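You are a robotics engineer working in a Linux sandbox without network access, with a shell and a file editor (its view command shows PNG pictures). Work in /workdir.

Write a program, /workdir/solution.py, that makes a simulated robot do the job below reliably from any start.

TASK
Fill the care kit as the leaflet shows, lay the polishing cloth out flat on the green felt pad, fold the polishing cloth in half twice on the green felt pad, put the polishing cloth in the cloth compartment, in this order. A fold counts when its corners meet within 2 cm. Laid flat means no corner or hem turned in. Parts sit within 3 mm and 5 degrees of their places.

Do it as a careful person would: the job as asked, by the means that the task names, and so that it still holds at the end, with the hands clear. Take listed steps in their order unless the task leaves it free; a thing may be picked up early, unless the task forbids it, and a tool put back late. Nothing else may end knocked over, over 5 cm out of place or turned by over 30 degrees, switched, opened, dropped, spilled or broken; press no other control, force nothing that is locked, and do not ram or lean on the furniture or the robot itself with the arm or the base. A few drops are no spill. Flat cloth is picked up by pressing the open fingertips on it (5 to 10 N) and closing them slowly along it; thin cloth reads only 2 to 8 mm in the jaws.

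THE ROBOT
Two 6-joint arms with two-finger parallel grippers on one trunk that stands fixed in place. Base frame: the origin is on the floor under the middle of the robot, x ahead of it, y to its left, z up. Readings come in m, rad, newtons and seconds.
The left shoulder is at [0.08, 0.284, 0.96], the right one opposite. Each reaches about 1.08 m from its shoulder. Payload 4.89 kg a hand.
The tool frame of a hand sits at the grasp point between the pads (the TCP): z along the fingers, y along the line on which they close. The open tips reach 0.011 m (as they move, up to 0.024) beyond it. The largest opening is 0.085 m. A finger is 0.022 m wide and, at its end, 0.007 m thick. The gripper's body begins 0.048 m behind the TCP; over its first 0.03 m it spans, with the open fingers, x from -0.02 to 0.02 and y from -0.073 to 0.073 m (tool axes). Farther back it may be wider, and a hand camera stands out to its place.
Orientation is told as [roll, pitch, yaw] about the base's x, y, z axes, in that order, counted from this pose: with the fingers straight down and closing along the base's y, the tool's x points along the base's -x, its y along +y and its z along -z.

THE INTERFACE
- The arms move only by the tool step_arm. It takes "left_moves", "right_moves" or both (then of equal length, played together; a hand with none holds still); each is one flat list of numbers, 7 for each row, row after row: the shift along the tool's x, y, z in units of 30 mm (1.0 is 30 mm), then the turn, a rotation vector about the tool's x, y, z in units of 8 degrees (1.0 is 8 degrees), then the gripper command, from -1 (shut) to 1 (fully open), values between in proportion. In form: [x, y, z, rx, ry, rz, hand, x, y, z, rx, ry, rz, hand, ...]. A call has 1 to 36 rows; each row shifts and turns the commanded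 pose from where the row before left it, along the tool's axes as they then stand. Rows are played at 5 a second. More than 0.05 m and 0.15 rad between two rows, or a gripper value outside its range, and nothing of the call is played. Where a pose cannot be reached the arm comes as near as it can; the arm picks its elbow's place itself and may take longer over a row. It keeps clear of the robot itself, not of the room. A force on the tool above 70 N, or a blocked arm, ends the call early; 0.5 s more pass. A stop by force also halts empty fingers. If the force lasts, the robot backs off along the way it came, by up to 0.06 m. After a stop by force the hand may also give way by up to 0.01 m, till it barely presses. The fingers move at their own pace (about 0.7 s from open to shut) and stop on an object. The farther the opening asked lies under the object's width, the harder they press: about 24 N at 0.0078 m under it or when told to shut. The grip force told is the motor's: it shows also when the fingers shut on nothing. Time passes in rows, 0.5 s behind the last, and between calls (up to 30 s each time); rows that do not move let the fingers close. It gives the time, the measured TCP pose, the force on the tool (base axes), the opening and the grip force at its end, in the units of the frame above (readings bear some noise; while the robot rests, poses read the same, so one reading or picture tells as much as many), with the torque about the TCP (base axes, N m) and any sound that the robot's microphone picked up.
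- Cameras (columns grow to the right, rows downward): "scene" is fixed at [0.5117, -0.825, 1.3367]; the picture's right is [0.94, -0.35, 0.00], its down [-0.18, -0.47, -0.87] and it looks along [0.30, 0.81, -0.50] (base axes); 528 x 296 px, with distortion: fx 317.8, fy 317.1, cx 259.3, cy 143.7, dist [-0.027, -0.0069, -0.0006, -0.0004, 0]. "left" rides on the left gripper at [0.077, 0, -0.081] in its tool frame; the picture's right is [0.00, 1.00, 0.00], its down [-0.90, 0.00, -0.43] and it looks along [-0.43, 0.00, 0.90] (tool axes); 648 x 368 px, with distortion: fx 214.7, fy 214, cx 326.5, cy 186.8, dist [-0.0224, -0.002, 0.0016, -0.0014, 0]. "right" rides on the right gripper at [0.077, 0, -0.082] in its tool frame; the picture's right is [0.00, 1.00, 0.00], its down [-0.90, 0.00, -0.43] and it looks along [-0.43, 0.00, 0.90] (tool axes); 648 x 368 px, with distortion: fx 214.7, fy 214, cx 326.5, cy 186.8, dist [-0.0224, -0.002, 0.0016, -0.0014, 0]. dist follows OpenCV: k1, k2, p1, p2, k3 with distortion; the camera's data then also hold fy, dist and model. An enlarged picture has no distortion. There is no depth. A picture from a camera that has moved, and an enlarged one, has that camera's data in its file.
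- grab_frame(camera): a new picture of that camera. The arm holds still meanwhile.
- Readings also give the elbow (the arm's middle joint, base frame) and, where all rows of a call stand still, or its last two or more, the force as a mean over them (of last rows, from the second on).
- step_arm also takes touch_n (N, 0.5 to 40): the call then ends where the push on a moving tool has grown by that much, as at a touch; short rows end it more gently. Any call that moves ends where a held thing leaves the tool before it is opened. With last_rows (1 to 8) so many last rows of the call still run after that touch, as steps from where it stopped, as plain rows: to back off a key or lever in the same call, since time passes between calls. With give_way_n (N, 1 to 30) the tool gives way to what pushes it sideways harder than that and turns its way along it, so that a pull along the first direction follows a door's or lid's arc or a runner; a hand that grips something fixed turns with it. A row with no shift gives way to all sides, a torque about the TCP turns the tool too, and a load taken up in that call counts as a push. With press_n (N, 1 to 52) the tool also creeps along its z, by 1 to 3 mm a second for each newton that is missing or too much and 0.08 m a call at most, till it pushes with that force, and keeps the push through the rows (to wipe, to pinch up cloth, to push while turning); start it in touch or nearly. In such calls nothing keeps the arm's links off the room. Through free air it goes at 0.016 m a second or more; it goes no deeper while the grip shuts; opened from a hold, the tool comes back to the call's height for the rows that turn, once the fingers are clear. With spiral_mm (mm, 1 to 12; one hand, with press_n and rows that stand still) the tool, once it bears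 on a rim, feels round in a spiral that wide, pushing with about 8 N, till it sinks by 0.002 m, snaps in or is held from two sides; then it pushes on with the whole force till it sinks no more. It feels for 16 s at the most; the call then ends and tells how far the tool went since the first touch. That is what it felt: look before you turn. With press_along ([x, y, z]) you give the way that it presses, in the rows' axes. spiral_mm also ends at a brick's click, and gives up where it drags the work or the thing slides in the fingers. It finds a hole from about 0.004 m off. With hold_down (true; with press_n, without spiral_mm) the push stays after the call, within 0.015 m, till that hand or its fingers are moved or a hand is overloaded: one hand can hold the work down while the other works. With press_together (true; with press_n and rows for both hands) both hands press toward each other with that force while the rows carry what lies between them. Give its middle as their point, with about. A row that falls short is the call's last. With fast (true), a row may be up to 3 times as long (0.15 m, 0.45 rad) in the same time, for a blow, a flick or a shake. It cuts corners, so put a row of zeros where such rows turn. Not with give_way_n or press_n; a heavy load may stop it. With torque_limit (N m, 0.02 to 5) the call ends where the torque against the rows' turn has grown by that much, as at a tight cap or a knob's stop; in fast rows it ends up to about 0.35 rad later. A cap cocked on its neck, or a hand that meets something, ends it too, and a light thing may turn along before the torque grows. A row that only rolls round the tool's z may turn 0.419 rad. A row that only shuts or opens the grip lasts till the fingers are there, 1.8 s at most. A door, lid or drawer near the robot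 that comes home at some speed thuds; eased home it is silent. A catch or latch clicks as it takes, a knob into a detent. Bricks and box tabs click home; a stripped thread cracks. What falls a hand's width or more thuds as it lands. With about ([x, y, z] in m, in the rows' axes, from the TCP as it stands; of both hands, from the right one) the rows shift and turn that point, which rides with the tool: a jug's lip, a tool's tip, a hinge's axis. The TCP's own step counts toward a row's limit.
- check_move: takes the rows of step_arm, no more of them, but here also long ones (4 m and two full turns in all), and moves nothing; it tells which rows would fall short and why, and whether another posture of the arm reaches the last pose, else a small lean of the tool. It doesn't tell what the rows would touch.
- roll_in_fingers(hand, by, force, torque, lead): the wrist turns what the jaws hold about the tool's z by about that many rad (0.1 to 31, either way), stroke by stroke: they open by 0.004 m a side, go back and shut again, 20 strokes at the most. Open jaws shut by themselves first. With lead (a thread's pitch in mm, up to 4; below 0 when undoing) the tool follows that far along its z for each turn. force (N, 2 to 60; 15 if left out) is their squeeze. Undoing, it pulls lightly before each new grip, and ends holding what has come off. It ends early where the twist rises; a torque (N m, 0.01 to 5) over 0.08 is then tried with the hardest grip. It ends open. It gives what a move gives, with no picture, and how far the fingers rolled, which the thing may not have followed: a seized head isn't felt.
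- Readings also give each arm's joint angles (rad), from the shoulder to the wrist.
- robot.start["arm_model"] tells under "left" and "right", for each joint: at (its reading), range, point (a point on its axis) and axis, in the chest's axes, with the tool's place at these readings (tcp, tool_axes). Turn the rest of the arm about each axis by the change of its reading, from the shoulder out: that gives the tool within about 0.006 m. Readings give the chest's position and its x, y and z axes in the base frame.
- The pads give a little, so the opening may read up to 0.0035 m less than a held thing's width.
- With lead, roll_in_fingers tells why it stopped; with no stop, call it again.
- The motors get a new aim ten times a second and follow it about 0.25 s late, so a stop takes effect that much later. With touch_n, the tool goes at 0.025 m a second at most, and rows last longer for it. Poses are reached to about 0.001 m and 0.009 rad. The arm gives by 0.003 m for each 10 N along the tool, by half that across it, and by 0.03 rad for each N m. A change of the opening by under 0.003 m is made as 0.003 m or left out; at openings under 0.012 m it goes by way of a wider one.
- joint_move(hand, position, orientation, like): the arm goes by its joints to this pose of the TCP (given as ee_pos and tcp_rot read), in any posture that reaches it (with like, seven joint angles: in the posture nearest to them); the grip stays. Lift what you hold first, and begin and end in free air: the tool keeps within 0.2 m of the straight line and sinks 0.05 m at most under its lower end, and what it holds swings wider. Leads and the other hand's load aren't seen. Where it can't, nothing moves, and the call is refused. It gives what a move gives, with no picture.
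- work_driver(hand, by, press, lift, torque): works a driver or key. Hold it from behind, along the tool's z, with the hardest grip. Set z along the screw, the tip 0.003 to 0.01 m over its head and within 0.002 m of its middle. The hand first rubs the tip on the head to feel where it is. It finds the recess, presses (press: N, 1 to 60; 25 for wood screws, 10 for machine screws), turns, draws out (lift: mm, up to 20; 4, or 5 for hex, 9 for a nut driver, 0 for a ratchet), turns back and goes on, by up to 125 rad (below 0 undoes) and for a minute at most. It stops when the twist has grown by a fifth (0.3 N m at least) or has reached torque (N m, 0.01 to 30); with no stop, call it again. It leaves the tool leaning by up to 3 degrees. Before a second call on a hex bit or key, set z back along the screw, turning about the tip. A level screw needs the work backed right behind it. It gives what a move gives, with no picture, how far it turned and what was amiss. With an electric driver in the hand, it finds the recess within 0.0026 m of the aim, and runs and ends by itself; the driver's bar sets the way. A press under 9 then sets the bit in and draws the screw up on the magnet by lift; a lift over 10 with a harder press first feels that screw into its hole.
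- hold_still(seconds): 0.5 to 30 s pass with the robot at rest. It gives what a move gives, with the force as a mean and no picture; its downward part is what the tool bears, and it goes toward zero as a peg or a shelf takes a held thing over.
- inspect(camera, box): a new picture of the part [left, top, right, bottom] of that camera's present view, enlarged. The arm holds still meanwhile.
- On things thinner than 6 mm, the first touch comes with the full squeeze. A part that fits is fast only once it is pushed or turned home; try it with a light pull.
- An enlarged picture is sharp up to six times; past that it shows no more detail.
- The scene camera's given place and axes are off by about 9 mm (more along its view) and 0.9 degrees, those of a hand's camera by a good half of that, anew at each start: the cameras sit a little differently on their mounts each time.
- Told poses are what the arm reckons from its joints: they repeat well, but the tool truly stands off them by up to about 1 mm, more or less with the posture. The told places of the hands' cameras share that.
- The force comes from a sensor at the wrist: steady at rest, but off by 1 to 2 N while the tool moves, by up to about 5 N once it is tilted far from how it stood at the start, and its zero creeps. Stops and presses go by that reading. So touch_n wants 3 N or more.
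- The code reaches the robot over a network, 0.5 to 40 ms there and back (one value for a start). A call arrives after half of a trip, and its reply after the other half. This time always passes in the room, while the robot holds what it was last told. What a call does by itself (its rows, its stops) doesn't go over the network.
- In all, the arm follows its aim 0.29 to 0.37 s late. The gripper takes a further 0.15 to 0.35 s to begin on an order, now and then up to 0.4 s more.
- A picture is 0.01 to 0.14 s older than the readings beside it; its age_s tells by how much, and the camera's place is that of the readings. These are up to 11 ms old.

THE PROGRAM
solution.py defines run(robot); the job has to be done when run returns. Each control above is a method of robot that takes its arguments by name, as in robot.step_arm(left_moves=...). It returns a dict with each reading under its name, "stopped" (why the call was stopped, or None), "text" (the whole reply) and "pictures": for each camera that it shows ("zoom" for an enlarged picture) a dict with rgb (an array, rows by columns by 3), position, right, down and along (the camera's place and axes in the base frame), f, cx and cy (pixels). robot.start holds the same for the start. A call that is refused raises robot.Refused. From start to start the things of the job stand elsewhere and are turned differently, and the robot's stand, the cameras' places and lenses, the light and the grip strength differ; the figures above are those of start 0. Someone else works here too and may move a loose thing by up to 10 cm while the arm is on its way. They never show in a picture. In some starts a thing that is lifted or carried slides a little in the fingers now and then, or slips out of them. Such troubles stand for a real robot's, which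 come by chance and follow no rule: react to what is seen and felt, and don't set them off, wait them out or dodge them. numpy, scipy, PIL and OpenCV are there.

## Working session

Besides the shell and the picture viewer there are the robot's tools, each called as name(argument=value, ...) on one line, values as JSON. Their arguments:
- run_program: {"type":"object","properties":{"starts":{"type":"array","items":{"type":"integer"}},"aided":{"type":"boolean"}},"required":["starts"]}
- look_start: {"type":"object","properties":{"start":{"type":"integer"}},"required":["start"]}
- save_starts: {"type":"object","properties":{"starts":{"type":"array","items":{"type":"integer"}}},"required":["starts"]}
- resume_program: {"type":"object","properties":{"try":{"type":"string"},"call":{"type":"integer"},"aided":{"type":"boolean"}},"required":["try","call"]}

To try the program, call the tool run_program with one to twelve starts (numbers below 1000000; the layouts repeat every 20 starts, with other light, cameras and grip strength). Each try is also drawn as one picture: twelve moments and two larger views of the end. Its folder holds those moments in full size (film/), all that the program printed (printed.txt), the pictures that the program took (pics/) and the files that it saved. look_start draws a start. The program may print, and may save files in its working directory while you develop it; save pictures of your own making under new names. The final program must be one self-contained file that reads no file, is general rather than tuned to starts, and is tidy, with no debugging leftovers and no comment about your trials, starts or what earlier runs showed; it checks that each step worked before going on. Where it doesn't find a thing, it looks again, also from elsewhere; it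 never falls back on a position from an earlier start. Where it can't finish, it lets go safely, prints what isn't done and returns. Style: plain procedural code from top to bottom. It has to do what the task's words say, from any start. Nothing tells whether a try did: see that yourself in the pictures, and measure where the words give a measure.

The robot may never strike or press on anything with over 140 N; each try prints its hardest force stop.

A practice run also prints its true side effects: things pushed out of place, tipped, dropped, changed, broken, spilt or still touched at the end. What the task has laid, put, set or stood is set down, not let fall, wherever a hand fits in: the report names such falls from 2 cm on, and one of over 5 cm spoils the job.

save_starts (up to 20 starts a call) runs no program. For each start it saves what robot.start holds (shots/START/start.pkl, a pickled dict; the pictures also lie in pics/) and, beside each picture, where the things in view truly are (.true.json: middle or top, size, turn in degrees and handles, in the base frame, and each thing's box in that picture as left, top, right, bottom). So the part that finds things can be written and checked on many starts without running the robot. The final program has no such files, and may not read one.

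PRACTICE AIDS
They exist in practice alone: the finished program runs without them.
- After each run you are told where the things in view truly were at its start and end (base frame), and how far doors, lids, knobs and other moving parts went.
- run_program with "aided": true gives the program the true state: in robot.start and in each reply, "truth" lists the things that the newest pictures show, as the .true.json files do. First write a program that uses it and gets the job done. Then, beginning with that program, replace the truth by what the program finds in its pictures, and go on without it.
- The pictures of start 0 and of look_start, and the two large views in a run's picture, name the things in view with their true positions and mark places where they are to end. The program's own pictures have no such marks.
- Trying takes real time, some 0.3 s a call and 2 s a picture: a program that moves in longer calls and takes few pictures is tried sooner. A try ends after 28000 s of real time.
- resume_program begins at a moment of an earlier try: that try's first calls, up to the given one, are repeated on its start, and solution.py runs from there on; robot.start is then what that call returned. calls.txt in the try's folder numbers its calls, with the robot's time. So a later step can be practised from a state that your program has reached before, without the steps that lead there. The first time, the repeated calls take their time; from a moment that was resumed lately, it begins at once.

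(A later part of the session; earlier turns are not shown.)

```bash
cd /workdir; cat src/60_fold.py; cat dev/r_cloth.py; cat dev/dbg.py
```

```text
# ---------------------------------------------------------------- folding the cloth and putting it away

PINCH_WIDTH = 0.033
OVERHANG = 0.027
HEM_PITCH = 1.1
TOE_IN = {"left": 0.1, "right": -0.4}


def pinch_pose(hand, spot, yaw, lean):
    """The pose for a pinch of flat cloth; it leans only in the plane of the pads, as far as reach demands."""
    while True:
        q = pose(spot + 0.011 * abs(np.sin(lean)) * UP + 0.02 * lean * heading(yaw), yaw, lean * heading(yaw)[:2])
        outward = np.sign((spot - S["base"][hand]) @ heading(yaw))
        if stretch(hand, shifted(q, 0.01 * UP)) < LONGEST_STRETCH + 0.005 or abs(lean) > 0.6:
            return q
        lean += 0.03 * outward


def pinch(poses):
    """Press the open fingertips on the flat cloth, shut them slowly and lift it a little.

    Returns whether each hand has a clean, thin ridge; if not, the cloth is put down again.
    """
    follow({hand: [reachable(hand, q[:3] + 0.07 * UP, q[3], q[4:]), shifted(q, 0.01 * UP)]
            for hand, q in poses.items()}, widths=[PINCH_WIDTH] * 2)
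    pressed = {}
    for hand, q in poses.items():
        move(hand, shifted(q, 0.004 * UP), shifted(q, -0.01 * UP), step=0.004, touch_n=3)
        pressed[hand] = shifted(q, (here(hand)[2] - q[2] - 0.0033) * UP)
    follow({hand: [q] * 8 for hand, q in pressed.items()}, widths=[*np.linspace(PINCH_WIDTH, 0, 7), 0])
    log('   pinched', [opening(hand) for hand in poses])
    if all(0.0007 < opening(hand) < 0.006 for hand in poses):
        follow({hand: [shifted(q, 0.025 * UP)] for hand, q in pressed.items()}, 0.012)
        if all(holds_cloth(hand) for hand in poses):
            return True
    follow({hand: [shifted(q, 0.008 * UP)] for hand, q in pressed.items()}, 0.012)
    let_go(list(poses))
    return False


def strip_middle():
    """The y of the folded cloth's middle: on the pad, and where both arms reach it."""
    return np.clip(0.13, S["pad"][1] - 0.075, S["pad"][1] + 0.075)


def far_hem(spots, along):
    """From the left hand as it stands: where the strip's far end is, in line with each of these spots."""
    centre = np.mean(spots, 0)
    points = cloth_points(look("left", centre, 0.2), centre, 0.12, pad_top() + 0.002)
    in_line = [points[np.abs((points - spot) @ leftward(along)) < 0.01] - spot for spot in spots]
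    return np.array([spot + along * ((line @ along).max() if len(line) else 0) for spot, line in zip(spots, in_line)])


def pinch_middles(corners, aside):
    """Pinch the middles of the cloth's far and near hems."""
    poses = {}
    for hand, left, right, side, lean in (("left", corners[0], corners[3], -1, 0.0), ("right", corners[1], corners[2], 1, 0.1)):
        hem = unit(right - left)
        spot = left + (max(apart(left, right) / 2, SIDE / 2 - 0.001) + aside) * hem + side * 0.015 * leftward(hem)
        poses[hand] = pinch_pose(hand, at_height(spot, pad_top()), bearing(leftward(hem)), lean)
    return pinch(poses)


def fold_once():
    """Lift the pinched cloth so that it hangs double, and lay it down on the pad as a strip.

    The strip is then drawn toward the robot till its end juts out over the table's edge.
    """
    start = {hand: here(hand) for hand in HANDS}
    span, skew = apart(start["left"], start["right"]), bearing(start["left"] - start["right"])
    first = at_height(start["left"] + start["right"], 2 * pad_top()) / 2

    def carry(way, step):
        follow({hand: [reachable(hand, middle + side * span * heading(angle), start[hand][3] + angle - skew,
                                 start[hand][4:]) for middle, angle in way]
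                for hand, side in (("left", 0.5), ("right", -0.5))}, step)

    last, left = vec(S["pad"][0] - 0.025, strip_middle() - 0.074, pad_top()), vec(0, 1, 0)
    carry([(first + 0.08 * UP, skew), (first + 0.15 * UP, skew), (last + 0.17 * left + 0.17 * UP, 0)], 0.02)
    carry([(last + behind * left + height * UP, 0)
           for behind, height in ((0.17, 0.135), (0.14, 0.125), (0.08, 0.08), (0, 0.012))], 0.015)
    last = vec(S["edge"] - 0.003 + span / 2, last[1], pad_top() + 0.012)
    for _ in range(3):
        if not all(holds_cloth(hand) for hand in HANDS):
            break
        carry([(last, 0.025)], 0.012)
        end = far_hem([at_height(here("left"), pad_top()) + (0.02, 0.105, 0)], vec(1, 0, 0))[0]
        lack = OVERHANG - SIDE + end[0] - S["edge"]
        log('   lack', round(lack, 4))
        if -0.005 < lack < 0.003:
            break
        last[0] -= np.clip(lack if lack > 0 else lack - 0.008, -0.03, 0.03)
    held = all(holds_cloth(hand) for hand in HANDS)
    let_go(HANDS)
    return held


def sight_folded(height, size, thickness):
    """The folded cloth's points, its corners, and the way from its near end to its far end."""
    park("right")
    spot = vec(S["pad"][0] - 0.03, strip_middle(), S["table"])
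    points = cloth_points(look_down("left", spot, height, size), spot, 0.24, pad_top() + thickness)
    if not len(points):
        return points, np.zeros((4, 3)), vec(1, 0, 0)
    corners = corners_of(points)[0] * (1, 1, 0) + pad_top() * UP
    return points, corners, unit(corners[0] + corners[3] - corners[1] - corners[2])


def is_neat(points, along, length, width):
    """Whether the cloth fills a rectangle that is no larger than this."""
    sides = (np.ptp(points @ along), np.ptp(points @ leftward(along))) if len(points) else (0, 0)
    log('   neat', r3(sides), round(area(points) / (sides[0] * sides[1] + 1e-9), 3))
    return 0.8 * length < sides[0] < length and 0.75 * width < sides[1] < width and area(points) > 0.8 * np.prod(sides)


def hem_pose(hand, tip, along, pitch):
    """A hand's pose on a hem that runs across a direction. It is pitched forward as far as reach demands."""
    while True:
        tilt = Rotation.from_rotvec(-pitch * leftward(along)) * Rotation.from_rotvec(-TOE_IN[hand] * along)
        q = pose_of(tip, tilt.as_matrix() @ tool_axes(pose(tip, bearing(along) - np.sign(TOE_IN[hand]) * QUARTER)))
        if stretch(hand, q) < LONGEST_STRETCH or pitch > 0.7:
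            return q
        pitch += 0.02


def follow_hem(way, along, step, widths=None):
    """Move both hands; each entry of the way holds their fingertips' places and their pitch."""
    return follow({hand: [hem_pose(hand, tips[k], along, pitch) for tips, pitch in way]
                   for k, hand in enumerate(HANDS)}, step, widths)


def grasp_hem(near, along):
    """Take the strip's drooping end by its faces; the lower fingers swing it up before the jaws shut."""
    def jaws(gap, ahead, height):
        lower = near + ahead * along + height * UP
        return lower + gap / 2 * (np.cos(HEM_PITCH) * along + np.sin(HEM_PITCH) * UP), HEM_PITCH

    aside = np.outer((1, -1), leftward(along))
    way_in = [(near + 0.1 * aside + 0.18 * UP, 0.4), (near + 0.02 * aside - 0.04 * along + 0.08 * UP, 0.9),
              jaws(0.056, -0.045, -0.03), jaws(0.056, -0.02, -0.03), jaws(0.056, 0.005, -0.03)]
    closing = [(0.056, 0.005, -0.024), (0.05, 0.005, -0.018), (0.044, 0.004, -0.012), (0.038, 0.002, -0.006),
               (0.032, 0, -0.001), (0.024, 0, 0.001), (0.016, -0.001, 0.002), (0.008, -0.002, 0.003)] + [(0, 0, 0.006)] * 3
    if follow_hem(way_in, along, 0.035, [0.056] * 5):
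        follow_hem([jaws(*stage) for stage in closing], along, 0.02, [stage[0] for stage in closing])
        log('   hem', [opening(h) for h in HANDS])
        if all(0.0007 < opening(hand) < 0.012 for hand in HANDS):
            return True
    follow_hem(way_in[::-1], along, 0.035, [0.056] * 5)
    return False


def fold_again(corners, along):
    """Turn the end of the strip that juts out over onto its other end."""
    far_left, near_left, near_right, far_right = corners
    near = np.array([near_left - 0.022 * leftward(along), near_right + 0.026 * leftward(along)])
    near -= np.outer(near[:, 0] - S["edge"] + 0.009, along) / along[0]
    far = far_left - np.outer((0.022, 0.022 + apart(*near)), unit(far_left - far_right))
    bite = SIDE - np.linalg.norm(far - near, axis=1)
    log('   bite', r3(bite))
    if bite.min() < 0.004 or not grasp_hem(near, along):
        return False
    log('   grasp', r3(near[0], 3), r3(far[0], 3), raw())

    def arch(end, stations):
        middle, half = (near + end) / 2, (end - near) / 2
        follow_hem([(middle - share * np.cos(a) * half + (0.019 + share * np.linalg.norm(half[0]) * np.sin(a)) * UP, pitch)
                    for a, share, pitch in stations], along, 0.02)

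    arch(far - np.outer(bite + 0.026, along),
         ((0.4, 1, 0.9), (0.8, 1, 0.6), (1.2, 0.98, 0.3), (1.57, 0.97, 0), (1.95, 0.96, -0.15)))
    end = far_hem(far, along) - np.outer(bite + 0.018, along)
    arch(end, ((2.35, 0.96, -0.2), (2.75, 0.97, -0.1), (np.pi, 1, 0)))
    held = all(opening(hand) > 0.0007 for hand in HANDS)
    follow_hem([(end + ahead * along + height * UP, 0) for ahead, height in ((0.012, 0.019), (0.03, 0.016), (0.03, 0.046))],
               along, 0.005, [0.03] * 3)
    follow_hem([(end + 0.04 * np.outer((1, -1), leftward(along)) + 0.13 * UP, 0)], along, 0.04)
    return held


def grasp_side(points, along):
    """Take the folded cloth by the middle of its closed right side, with all its layers."""
    across, pitch, width = leftward(along), np.radians(35), 0.034
    middle = ((points @ along).max() + (points @ along).min()) / 2
    side = at_height(farthest(points[np.abs(points @ along - middle) < 0.001], -across), pad_top())
    q = reachable("right", side + 0.0195 * across + 0.0135 * UP, bearing(along), pitch * across[:2])
    before = shifted(q, -0.02 * across)
    move("right", shifted(before, 0.12 * UP - 0.02 * across), shifted(before, 0.01 * UP), before, width=width)
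    move("right", q, step=0.005)
    follow({"right": [shifted(q, k * (0.008 * across - 0.002 * UP)) for k in (0.25, 0.5, 0.75, 1, 1, 1)]},
           widths=width * vec(0.75, 0.5, 0.25, 0, 0, 0))
    log('   side', opening("right"))
    if 0.0023 < opening("right") < 0.014:
        return True
    let_go(["right"], width)
    return False


def draw_into_compartment():
    """Draw the held cloth over the tray's wall like a sledge, so that its layers stay as they lie."""
    ahead = heading(wrap(S["tray"][3], np.pi))
    left, floor = leftward(ahead), placed(S["tray"], COMPARTMENT)

    def at(y, height, lean, x=0.0):
        return reachable("right", floor + x * ahead + y * left + height * UP, bearing(ahead), lean * left[:2])

    first = (here("right")[:3] - floor) @ left
    move("right", at(max(first - 0.07, 0.125), 0.055, 0.6), at(0.08, 0.055, 0.6, 0.008), at(0.0, 0.05, 0.5),
         at(-0.04, 0.035, 0.4), at(-0.058, 0.016, 0.35), step=0.014)
    q = shifted(here("right"), 0.005 * left)
    follow({"right": [q, q, shifted(q, 0.03 * UP - 0.012 * left), shifted(q, 0.1 * UP - 0.02 * left)]}, 0.015, [0.022] * 4)
def cloth_job(c):
    for aside in (0, -0.003, 0.003):
        if pinch_middles(c, aside): break
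        print('pinch failed'); watch_pad(); c = smoothed_corners()
    print('fold1', fold_once())
    s, c, along = sight_folded(0.26, 0.44, 0.002); keep('strip'); print(short(), is_neat(s, along, 0.3, 0.175))
    if not fold_again(c, along): return print('fold2 failed')
    p, c, along = sight_folded(0.22, 0.36, 0.005); keep('packet'); print(short(), is_neat(p, along, 0.175, 0.175)); park('left')
    if not grasp_side(p, along): return print('side failed')
    draw_into_compartment(); look_down('right', placed(S['tray'], COMPARTMENT), 0.2, 0.3); print(short(), r3(np.mean(raw(seen('polishing cloth')), 0) - 1000 * placed(S['tray'], COMPARTMENT), 0))
def run(robot):
    begin(Spy(robot)); survey()
    c = spread_cloth(); order(); keep('flat'); print(cl()[1:], gaps(seen('polishing cloth')))
    if c is not None: cloth_job(c)
    print([l.strip() for l in open('log.txt') if l.startswith(('   pinched', '   lack', '   neat', '   hem', '   bite', '   side'))])
    print(S['now']['t'], round(time.time() - D['t0']))

# ---- dev helpers
import pickle, time, sys, traceback
D = dict(n=0, calls=0, truth={}, t0=time.time())
def log(*a):
    with open('log.txt', 'a') as f: print(*a, file=f)
def r3(v, k=4): return np.round(np.array(v, float), k).tolist()
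def who():
    return '/'.join([f.name for f in traceback.extract_stack()[:-2] if f.name not in ('follow', 'move', '<module>', 'run', 'look', 'call', 'wrapped', '<lambda>', '<listcomp>','<dictcomp>') and f.filename == who.__code__.co_filename][-2:])
class Spy:
    def __init__(s, robot): s.r = robot; s.start = robot.start; s.Refused = robot.Refused
    def __getattr__(s, name):
        def call(**kw):
            r = getattr(s.r, name)(**kw); D['calls'] += 1
            D['truth'].update({t['name']: t for t in r.get('truth') or []})
            if name in ('grab_frame', 'inspect'):
                pic = dict(list(r['pictures'].values())[0]); h = kw['camera']; pic.update(hand=h, truth=r.get('truth'))
                if h in HANDS: pic.update(q=here(h), width=opening(h))
                pic['S'] = {k: v for k, v in S.items() if k not in ('robot', 'now') and not callable(v)}
                D['n'] += 1; D['last'] = r.get('truth'); tag = f"{D['n']:03d}_{who().split('/')[-1]}"
                pickle.dump(pic, open(tag + '.pkl', 'wb')); log(f"#{D['calls']} PIC {tag} {h}")
            else:
                old = S['now']; S['now'] = r
                for h in HANDS:
                    if h + '_moves' in kw or kw.get('hand') == h:
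                        extra = [l[:160] for l in r['text'].split('\n') if not l.startswith(('chest', 'left joints', 'right joints', 'left_', 'right_', 't:', 'stopped'))]
                        log(f"#{D['calls']} t={r['t']:.1f} {who()} {h[0]} q={r3(here(h))} F={r[h+'_wrist_force']} w={r[h+'_width']}", (r['stopped'] or '')[:90], extra or '')
                S['now'] = old
            return r
        return call
def keep(tag): pickle.dump({k: v for k, v in S.items() if k not in ('robot', 'now') and not callable(v)}, open(f'{tag}.state', 'wb')); log('STATE', tag, D['calls'])
def hook(name, after):
    f = globals()[name]
    def wrapped(*a, **k):
        out = f(*a, **k)
        try: after(out, *a, **k)
        except Exception as e: log('hook', name, repr(e))
        return out
    globals()[name] = wrapped
def seen(name): return {t['name']: t for t in D.get('last') or []}.get(name)
hook('fit_part', lambda o, pic, n, pl: log('   fit', n, r3(o[0]), round(o[1], 2), 'err', seen(n) and r3((o[0][:2] - seen(n)['centre'][:2]) * 1000, 1), seen(n) and seen(n)['centre']))
hook('tray_unmoved', lambda o, *a: log('   tray', o, r3(S['tray']), [(t['name'], t.get('centre'), t.get('yaw')) for t in D.get('last') or [] if 'tray' in t['name'] or (t['name'] in PARTS and t['name'] not in S['loose'] and t['name'] not in S['packed'])]))
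hook('spot_parts', lambda o, *a: log('   spot', {n: round(apart(p, D['truth'][n]['centre']) * 1000) if n in D['truth'] else r3(p) for n, p in S['loose'].items()}))
hook('plan_grasp', lambda o, *a: log('   plan', o and {k: round(float(v), 3) for k, v in o.items()}))
hook('survey', lambda o: (log('   survey', {k: r3(S[k]) for k in ('pad', 'tray', 'edge', 'table')}, {h: r3(S['mount'][h] * 1000, 1) for h in HANDS}), keep('survey')))
def spy(tag, at=None, size=0.5):
    pic = D.get('scene')
    if pic is None: pic = D['scene'] = dict(position=vec(0.5117,-0.825,1.3367), right=vec(.94,-.35,0), down=vec(-.18,-.47,-.87), along=vec(.3,.81,-.5))
    at = vec(S['pad'][0]-0.12, S['pad'][1]-0.03, 0.76) if at is None else at
    d = at - pic['position']; z = d @ pic['along']; u = 318*(d@pic['right'])/z+259; v = 317*(d@pic['down'])/z+144; s = 318*size/z/2
    r = S['robot'].r.inspect(camera='scene', box=[int(max(0,u-s*1.4)), int(max(0,v-s*0.8)), int(min(528,u+s*1.4)), int(min(296,v+s*0.8))]); D['calls'] += 1; D['n'] += 1
    pickle.dump(dict(rgb=r['pictures']['zoom']['rgb'][::-1,::-1]), open(f"{D['n']:03d}_spy_{tag}.pkl", 'wb'))
    t = {t['name']: t for t in r.get('truth') or []}.get('polishing cloth'); log(f"#{D['calls']} SPY", tag, t and (t['own_corners'], t['top_z'], t['lies_open']))
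def cl():
    t = seen('polishing cloth'); return t and (t['own_corners'], t['top_z'], t['lies_open'])
hook('cloth_points', lambda o, *a: cl() and log('   cloth', cl(), gaps(seen('polishing cloth'))))
def resume(robot, state):
    import base64
    now = robot.start if 'left_ee_pos' in robot.start else robot.step_arm(left_moves=[0]*6+[-1])
    key = min(state, key=lambda k: abs(k[0] + 1 - now['t'])); log('resume', key, now['t'])
    S.clear(); S.update(pickle.loads(base64.b64decode(state[key]))); S['robot'] = Spy(robot); S['now'] = now
    for h in HANDS: S['grip'][h] = 0 if opening(h) < 0.01 else opening(h)
def quick(robot):
    begin(Spy(robot)); T = {t['name']: t for t in robot.start['truth']}; p = T['green felt pad']['top']
    S.update(pad=vec(p[0], p[1], 0.74, 0), table=0.74, edge=p[0] - 0.2, tray=vec(p[0] + 0.067, p[1] - 0.385, 0.74, 0), packed=[], loose={}, pockets=POCKETS, end=-0.6)
    c = T['cork block']['centre']; D['seed'] = int(robot.start['pictures']['scene']['rgb'].sum()) % 100000
def peek(cam='scene', box=(100, 90, 300, 210), tag=None):
    r = S['robot'].r.inspect(camera=cam, box=list(box)); D['calls'] += 1
    if tag: D['n'] += 1; pickle.dump(dict(rgb=r['pictures']['zoom']['rgb'][::-1,::-1]), open(f"{D['n']:03d}_spy_{tag}.pkl", 'wb'))
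    return {t['name']: t for t in r.get('truth') or []}.get('polishing cloth')
def gaps(t):
    c = np.array(t['own_corners']); d = np.linalg.norm(c[:, None] - c, axis=-1) * 1000
    return sorted(np.round(d[np.triu_indices(4, 1)]).astype(int).tolist())
def order():
    c = np.array(seen('polishing cloth')['own_corners']); m = c.mean(0)
    S['order'] = [int(np.argmax((c - m) @ heading((k + 0.5) * QUARTER))) for k in range(4)]
def signed(t=None, skew=0.0):
    """NL-FL, NR-FR, FR-FL in strip axes (along, across), mm"""
    t = t or seen('polishing cloth'); c = np.array(t['own_corners'])[S['order']] @ turn(skew) * 1000
    return dict(far=r3(c[0] - c[3], 0), near=r3(c[1] - c[2], 0), flap=r3(((c[1] + c[2]) - (c[0] + c[3])) / 2, 0), gaps=gaps(t), top=t['top_z'], open=t['lies_open'])
def spy_pinch():
    for h, i, j in (('left', 0, 3), ('right', 1, 2)):
        t = peek() if h == 'left' else t
        if t:
            d = np.linalg.norm((np.array(t['own_corners'])[S['order']] - here(h)[:3])[:, :2], axis=1) * 1000
            print('   pinch', h, 'top', round(d[i]), 'bottom', round(d[j]), 'w', opening(h))
hook('wing_spans', lambda o, *a: log('   spans', r3(o, 3)))
hook('corners_of', lambda o, p: log('   corners', r3(o[0][:, :2], 3), 'blunt', round(o[1], 3), 'area', round(area(p) / SIDE ** 2, 3)))
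def raw(t=None):
    t = t or peek(); return t and np.round(np.array(t['own_corners'])[S['order']] * 1000).astype(int).tolist()
def short(t=None):
    d = signed(t); return [[int(v) for v in d[k]] for k in ('far', 'near', 'flap')] + ['max', max(d['gaps']) if max(d['gaps']) < 200 else d['gaps'][1]]
```

```bash
cd /workdir; cat src/20_vision.py src/35_survey.py
```

```text
# ---------------------------------------------------------------- pictures and geometry

# How far a hand camera may sit off its told place (m) and axes (rad).
MOUNT_SPREAD = vec(0.003, 0.003, 0.008, 0.006, 0.006, 0.006)

# Colours as ranges of log(red / green), log(green / blue) and log(brightness), against the table's grey.
TONES = {
    "felt": ((-2.0, -0.13), (-0.1, 0.6), (-1.0, 2.0)),
    "pine": ((-0.04, 0.22), (0.10, 0.50), (0.45, 3.0)),
    "beech": ((0.06, 0.32), (0.17, 0.48), (0.55, 3.0)),
    "cork": ((0.17, 0.42), (0.27, 0.60), (0.45, 3.0)),
    "yellow": ((-0.10, 0.30), (0.33, 3.0), (0.15, 3.0)),
    "brown": ((0.28, 1.00), (0.33, 2.0), (-0.3, 0.80)),
    "red": ((0.50, 2.00), (-0.02, 0.40), (-0.2, 2.0)),
    "black": ((-0.20, 0.25), (-0.20, 0.28), (-4.0, -0.55)),
    "cloth": ((0.02, 0.45), (0.28, 3.0), (-0.9, 3.0)),
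    "table": ((-0.10, 0.12), (-0.10, 0.12), (-0.9, 0.45)),
}


def aimed(pic, mount):
    """The picture with its camera's place and axes corrected by a mount error."""
    axes = np.column_stack([pic["right"], pic["down"], pic["along"]])
    focal = vec(pic["f"], pic.get("fy", pic["f"]))
    return dict(pic, eye=pic["position"] + axes @ mount[:3], focal=focal,
                axes=axes @ Rotation.from_rotvec(mount[3:]).as_matrix())


def distorted(pic, xy):
    k1, k2, p1, p2, k3 = pic.get("dist", (0, 0, 0, 0, 0))
    x, y = xy[..., 0], xy[..., 1]
    r2 = np.minimum(x * x + y * y, 4.0)
    k = 1 + r2 * (k1 + r2 * (k2 + r2 * k3))
    return np.stack([x * k + 2 * p1 * x * y + p2 * (r2 + 2 * x * x),
                     y * k + 2 * p2 * x * y + p1 * (r2 + 2 * y * y)], -1)


def project(pic, points):
    local = (points - pic["eye"]) @ pic["axes"]
    xy = local[..., :2] / np.maximum(local[..., 2:], 1e-3)
    return distorted(pic, xy) * pic["focal"] + (pic["cx"], pic["cy"])


def rays(pic, pixels):
    seen = (np.asarray(pixels, float) - (pic["cx"], pic["cy"])) / pic["focal"]
    xy = seen
    for _ in range(6):
        xy = xy + seen - distorted(pic, xy)
    return np.concatenate([xy, np.ones_like(xy[..., :1])], -1) @ pic["axes"].T


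def on_level(pic, pixels, z):
    """Where the lines of sight through these pixels meet the height z."""
    ray = rays(pic, pixels)
    return pic["eye"] + ray * ((z - pic["eye"][2]) / np.minimum(ray[..., 2], -1e-3))[..., None]


def sample(pic, image, points):
    pixels = project(pic, points).astype(np.float32)
    flat = pixels.reshape(-1, pixels.shape[-2], 2)
    values = cv2.remap(image, flat[..., 0], flat[..., 1], cv2.INTER_LINEAR)
    return values.reshape(pixels.shape[:-1] + image.shape[2:])


def grid(centre, half, z, cell):
    """Points of a level square; rows run along x and columns along y."""
    steps = np.arange(-round(half / cell), round(half / cell) + 1) * cell
    x, y = np.meshgrid(centre[0] + steps, centre[1] + steps, indexing="ij")
    return np.stack([x, y, np.full_like(x, z)], -1)


def box_corners(low, high):
    return np.array([(x, y, z) for x in (low[0], high[0]) for y in (low[1], high[1]) for z in (low[2], high[2])])


def blot(pic, mask, points):
    pixels = np.clip(project(pic, points), -5000, 5000)
    cv2.fillConvexPoly(mask, cv2.convexHull(np.round(pixels).astype(np.int32)), 0)


def prepared(pic, hand, q, width):
    """A hand camera's picture, with its colours balanced and a mask of what the fingers leave free."""
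    pic = aimed(pic, S["mount"][hand])
    free = np.ones(pic["rgb"].shape[:2], np.float32)
    for low, high in finger_boxes(width):
        for side in (1, -1):
            corners = box_corners(np.subtract(low, 0.003), np.add(high, 0.003)) * (1, side, 1)
            blot(pic, free, q[:3] + corners @ tool_axes(q).T)
    colour = cv2.GaussianBlur(pic["rgb"].astype(np.float32), (0, 0), 0.7) + 4
    light = colour.mean(-1)
    dim = (free > 0) & (light > 30) & (light < 140)
    if hand not in S["grey"]:
        plain = dim & (np.ptp(colour, axis=-1) < 0.3 * light) & (colour[..., 1] < 1.12 * colour[..., 0])
        S["grey"][hand] = np.median(colour[plain], 0)
    relative = np.log(colour / S["grey"][hand])
    tones = np.dstack([relative[..., 0] - relative[..., 1], relative[..., 1] - relative[..., 2], relative.max(-1)])
    plain = dim & (np.abs(tones[..., :2]).max(-1) < 0.08)
    level = np.median(tones[..., 2][plain]) if plain.mean() > 0.03 else 0.0
    tones[..., 2] -= level
    burnt_out = colour[..., :2] > 250
    tones[..., :2] = np.where(burnt_out, np.maximum(tones[..., :2], (0.08, 0.14)), tones[..., :2])
    balanced = np.exp(relative - level).astype(np.float32)
    return dict(pic, free=free, tones=tones.astype(np.float32), balanced=balanced, hand=hand)


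def likeness(pic, tone):
    """For each pixel, from 0 to 1, how well it has this colour."""
    low, high = np.transpose(TONES[tone])
    inside = np.minimum(pic["tones"] - low, high - pic["tones"]) / (0.06, 0.08, 0.2)
    return np.clip(inside.min(-1) + 0.5, 0, 1).astype(np.float32)


def mix(pic, red, green, blue):
    return pic["balanced"] @ np.float32((red, green, blue))


def look(hand, at=None, size=None):
    """A picture from a hand; with a point and a size (m), an enlarged one of that place."""
    if at is None:
        pic = S["robot"].grab_frame(camera=hand)["pictures"][hand]
    else:
        q = here(hand)
        axes = tool_axes(q)
        eye, view, lens, (rows, columns, _) = S["camera"][hand]
        camera = dict(lens, position=q[:3] + axes @ eye)
        camera.update(zip(("right", "down", "along"), (axes @ view).T))
        camera = aimed(camera, S["mount"][hand])
        rim = project(camera, at + size / 2 * np.array([heading(a) for a in np.arange(8) * np.pi / 4]))
        low = np.clip(rim.min(0), 0, (columns - 60, rows - 40))
        high = np.clip(rim.max(0), low + (60, 40), (columns, rows))
        pic = S["robot"].inspect(camera=hand, box=[int(v) for v in (*low, *high)])["pictures"]["zoom"]
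    return prepared(pic, hand, here(hand), opening(hand))


def plan_view(pics, tone, centre, half, heights, cell, unseen=0.0, strict=False):
    """Map of where a colour stands at these heights; if strict, in every picture that sees the place."""
    least, total, count = 1.0, 0.0, 0
    for pic in pics:
        image = np.dstack([likeness(pic, tone) * pic["free"], pic["free"]])
        layer = np.mean([sample(pic, image, grid(centre, half, z, cell)) for z in heights], 0)
        seen = layer[..., 1] > 0.45
        share = layer[..., 0] / np.maximum(layer[..., 1], 0.85)
        least, total, count = np.minimum(least, np.where(seen, share, 1)), total + seen * share, count + seen
    mean = total / np.maximum(count, 1)
    return np.where(count > 0, (least + mean) / 2 if strict else mean, unseen)


def best_match(plan, centre, cell, size, yaws, border, allowed=None):
    """Where a disc (size: diameter) or rectangle (size: two sides) stands out best on a map."""
    reach = int((np.linalg.norm(size) / 2 + border) / cell) + 2
    local = grid((0, 0), reach * cell, 0, cell)
    best = (-1.0, None, 0.0)
    for yaw in yaws:
        if np.size(size) == 1:
            beyond = np.linalg.norm(local, axis=-1) - size / 2
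        else:
            beyond = (np.abs(local @ turn(yaw))[..., :2] - np.divide(size, 2)).max(-1)
        inside, ring = beyond < 0, (beyond > 0) & (beyond < border)
        kernel = (inside / inside.sum() - ring / ring.sum()).astype(np.float32)
        score = cv2.filter2D(plan.astype(np.float32), -1, kernel, borderType=cv2.BORDER_CONSTANT)
        if allowed is not None:
            score[~allowed] = -1
        index = np.unravel_index(score.argmax(), score.shape)
        if score[index] > best[0]:
            best = (float(score[index]), centre[:2] + (vec(*index) - plan.shape[0] // 2) * cell, yaw)
    return best


def snap(pic, image, points, normals, reach):
    """Along each normal, the offset at which the image falls most steeply, and by how much."""
    offsets = np.linspace(-reach, reach, 41)
    lines = points[:, None] + offsets[None, :, None] * normals[:, None]
    profile = sample(pic, image, lines)
    pixel = np.linalg.norm(points - pic["eye"], axis=1).mean() / pic["focal"][0]
    slope = -ndimage.gaussian_filter1d(profile, max(1.0, 0.7 * pixel / (reach / 20)), order=1, mode="nearest")
    best = np.clip(slope.argmax(1), 1, 39)
    index = np.arange(len(points))
    before, peak, after = slope[index, best - 1], slope[index, best], slope[index, best + 1]
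    fine = np.clip(0.5 * (before - after) / np.minimum(before - 2 * peak + after, -1e-9), -1, 1)
    span = int(np.clip(2.5 * pixel / (reach / 20), 4, 15))
    fall = profile[index, np.maximum(best - span, 0)] - profile[index, np.minimum(best + span, 40)]
    usable = (sample(pic, pic["free"], lines).min(1) > 0.99) & (best > 1) & (best < 39)
    return offsets[best] + fine * reach / 20, np.where(usable, fall, 0.0)


def rectangle_edges(centre, size, z, spacing=0.008, margin=0.004):
    """Points along a level rectangle, with their outward normals."""
    points, normals = [], []
    for k in range(4):
        out, along = heading(k * QUARTER), heading((k + 1) * QUARTER)
        half = size[(k + 1) % 2] / 2 - margin
        for t in np.linspace(-half, half, int(2 * half / spacing) + 2):
            points.append(at_height(centre, z) + out * size[k % 2] / 2 + along * t)
            normals.append(out)
    return np.array(points), np.array(normals)


def circle_edges(centre, diameter, z, count=24):
    normals = np.array([heading(a) for a in np.arange(count) * 2 * np.pi / count])
    return at_height(centre, z) + normals * diameter / 2, normals


def placed(place, points):
    """Points of a thing that stands at place = [x, y, z, yaw], in the base frame."""
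    return place[:3] + points @ turn(place[3]).T


def block_outline(pic, place, size, spacing=0.008):
    """The edges of a block that stand out against the table: its top's far ones and its foot's near ones."""
    points, normals = rectangle_edges((0, 0), size, size[2], spacing)
    facing = ((pic["eye"] - placed(place, points)) * (normals @ turn(place[3]).T)).sum(1) > 0
    points[facing, 2] = 0
    return points, normals


def fit_edges(pics, place, model, reaches, free=(0, 1, 3), calibrate=False):
    """Move a thing's model till its edges lie on those in the pictures.

    model(pic, place) lists (image, points, normals, least fall) in the thing's own frame. With
    calibrate, the camera's mount error is fitted as well. Returns the place and the share of
    the edge points that were met.
    """
    place, free, hand = np.array(place, float), list(free), pics[0]["hand"]
    mount, met = S["mount"][hand], 0.0
    for reach in reaches:
        found, asked = [], 0
        for pic in pics:
            pic = aimed(pic, mount)
            for image, points, normals, least in model(pic, place):
                world, outward = placed(place, points), normals @ turn(place[3]).T
                offset, fall = snap(pic, image, world, outward, reach)
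                good = fall > least
                asked += (sample(pic, pic["free"], world[None])[0] > 0.99).sum()
                pixels = project(pic, world + offset[:, None] * outward)
                found.append((pic, points[good], normals[good], pixels[good]))
        if sum(len(f[1]) for f in found) < 8:
            return place, 0.0

        def misfit(x):
            trial = place.copy()
            trial[free] = x[:len(free)]
            out = []
            for pic, points, normals, pixels in found:
                world = placed(trial, points)
                seen = on_level(aimed(pic, x[len(free):] if calibrate else mount), pixels, world[:, 2])
                out.append(((seen - world) * (normals @ turn(trial[3]).T)).sum(1))
            return np.concatenate(out)

        x = np.r_[place[free], mount] if calibrate else place[free]
        prior = np.r_[np.zeros(len(free)), 0.0015 / MOUNT_SPREAD][:len(x)]
        error = misfit(x)
        slopes = np.column_stack([(misfit(x + 1e-4 * e) - error) / 1e-4 for e in np.eye(len(x))])
        change = np.zeros(len(x))
        for scale in np.geomspace(reach, max(reach / 8, 0.0005), 8):
            weight = 1 / (1 + ((error + slopes @ change) / scale) ** 2) ** 2
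            normal = slopes.T @ (slopes * weight[:, None]) + np.diag(prior ** 2 + 1e-6)
            change = -np.linalg.solve(normal, slopes.T @ (weight * error) + prior ** 2 * x)
        x = x + change
        place[free] = x[:len(free)]
        mount = x[len(free):] if calibrate else mount
        met = (np.abs(misfit(x)) < 0.0012).sum() / max(asked, 1)
    S["mount"][hand] = mount
    return place, met


# ---------------------------------------------------------------- getting to know the bench

TOUCH_GAP = 0.0016


class Stuck(Exception):
    """The job cannot go on."""


def view_pose(hand, place, x, y, z, yaw=0.0, lean=0.0):
    return reachable(hand, placed(place, vec(x, y, z)), place[3] + yaw, lean * heading(place[3])[:2])


def park(hand):
    """Take a hand up and off to its own side."""
    q = here(hand)
    high = max(q[2], S["table"] + 0.2)
    side = S["pad"][1] + (0.36 if hand == "left" else -0.5)
    move(hand, reachable(hand, at_height(q, high), q[3]), pose(vec(S["edge"], side, S["table"] + 0.25)), step=0.048)


def sight_pad():
    pic = prepared(S["robot"].start["pictures"]["left"], "left", here("left"), opening("left"))
    for y, lean in ((0.2, (0, 0)), (0.3, (0.3, -0.3)), (0.4, (0.3, 0.3))):
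        pad = find_pad(pic, 0.75)
        if pad is not None:
            return pad
        move("left", pose(vec(0.65, y, 1.1), 0, lean), width=0)
        pic = look("left")
    raise Stuck("the felt pad was not found")


def feel_table():
    """The table's height, from a touch on the pad."""
    spot = placed(S["pad"], vec(-0.06, 0.05, 0))
    move("left", pose(spot + 0.04 * UP), step=0.048)
    move("left", pose(spot - 0.05 * UP), step=0.005, touch_n=3)
    if not touched():
        raise Stuck("the felt pad is not where it was seen")
    return here("left")[2] - PAD_SIZE[2] - TOUCH_GAP


def sight_tray(near, hidden=lambda: []):
    """The tray's place, seen from above a point or else from both sides of it."""
    for aside in (0.0, -0.15, 0.15):
        move("right", view_pose("right", vec(*near[:2], S["table"], 0), -0.15, aside, 0.24, 0, -0.1), step=0.048)
        tray = find_tray(without([look("right")], hidden()), near, 0.25)
        if tray is not None:
            return tray
    raise Stuck("the tray was not found")


def overview(aside=0.0):
    """Two pictures of the table's front part, from which the loose parts are placed."""
    pics = []
    tray = vec(*S["tray"][:3], 0)
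    for y in sorted((0.08, -0.22), key=lambda y: abs(tray[1] + y - here("right")[1])):
        q = view_pose("right", tray, -0.15 + abs(aside), y + aside, 0.22, 3 * aside, -0.2)
        move("right", q, step=0.048, width=0)
        pics.append(look("right"))
    if S["end"] is None:
        start = vec(S["edge"] + 0.12, tray[1] - 0.18, S["table"])
        end = table_ends(pics, start, vec(0, -1, 0), np.linspace(-0.1, 0.1, 21))
        S["end"] = start[1] - (end or 0.4)
    spot_parts(pics, tray[:3] + (-0.08, -0.05, 0), 0.45)


def survey():
    """Find the pad, the table and the tray, and with them how the hand cameras truly sit."""
    S.update(packed=[], loose={}, pockets=POCKETS, end=None)
    S["pad"] = sight_pad()
    move("left", view_pose("left", S["pad"], -0.06, 0, 0.24), step=0.048, width=0)
    S["grey"].clear()
    pics = {"left": [look("left")], "right": []}
    again = find_pad(pics["left"][0], S["pad"][2])
    S["pad"] = S["pad"] if again is None else again
    S["pad"][2] = S["table"] = feel_table()
    move("left", shifted(here("left"), 0.1 * UP), step=0.048)
    S["grip"]["right"] = 0
    S["tray"] = sight_tray(S["pad"][:3] + (0.05, -0.4, 0))
    for left, right in (((-0.04, 0.02, 0.22, 1.4), (-0.03, -0.10, 0.13, 1.4)),
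                        ((-0.08, 0.10, 0.12, 0, 0.5), (-0.06, -0.08, 0.24, 0, 0.45)),
                        ((-0.04, 0.00, 0.22, -1.5), (-0.03, -0.13, 0.13, -1.4))):
        follow({"left": [view_pose("left", S["pad"], *left)], "right": [view_pose("right", S["tray"], *right)]}, 0.048)
        for hand in HANDS:
            pics[hand].append(look(hand))
    S["pad"] = fit_edges(pics["left"], S["pad"], pad_model, (0.02, 0.008, 0.004), calibrate=True)[0]
    S["tray"] = fit_edges(pics["right"], S["tray"], tray_model, (0.016, 0.008, 0.004, 0.003), calibrate=True)[0]
    rim = placed(S["pad"], vec(-PAD_SIZE[0] / 2, 0, 0))
    corrected = [aimed(pic, S["mount"]["left"]) for pic in pics["left"]]
    margin = table_ends(corrected, rim, vec(-1, 0, 0), np.linspace(-0.15, 0.15, 31))
    if margin is None:
        raise Stuck("the table's front edge was not found")
    S["edge"] = rim[0] - margin
    park("left")
```

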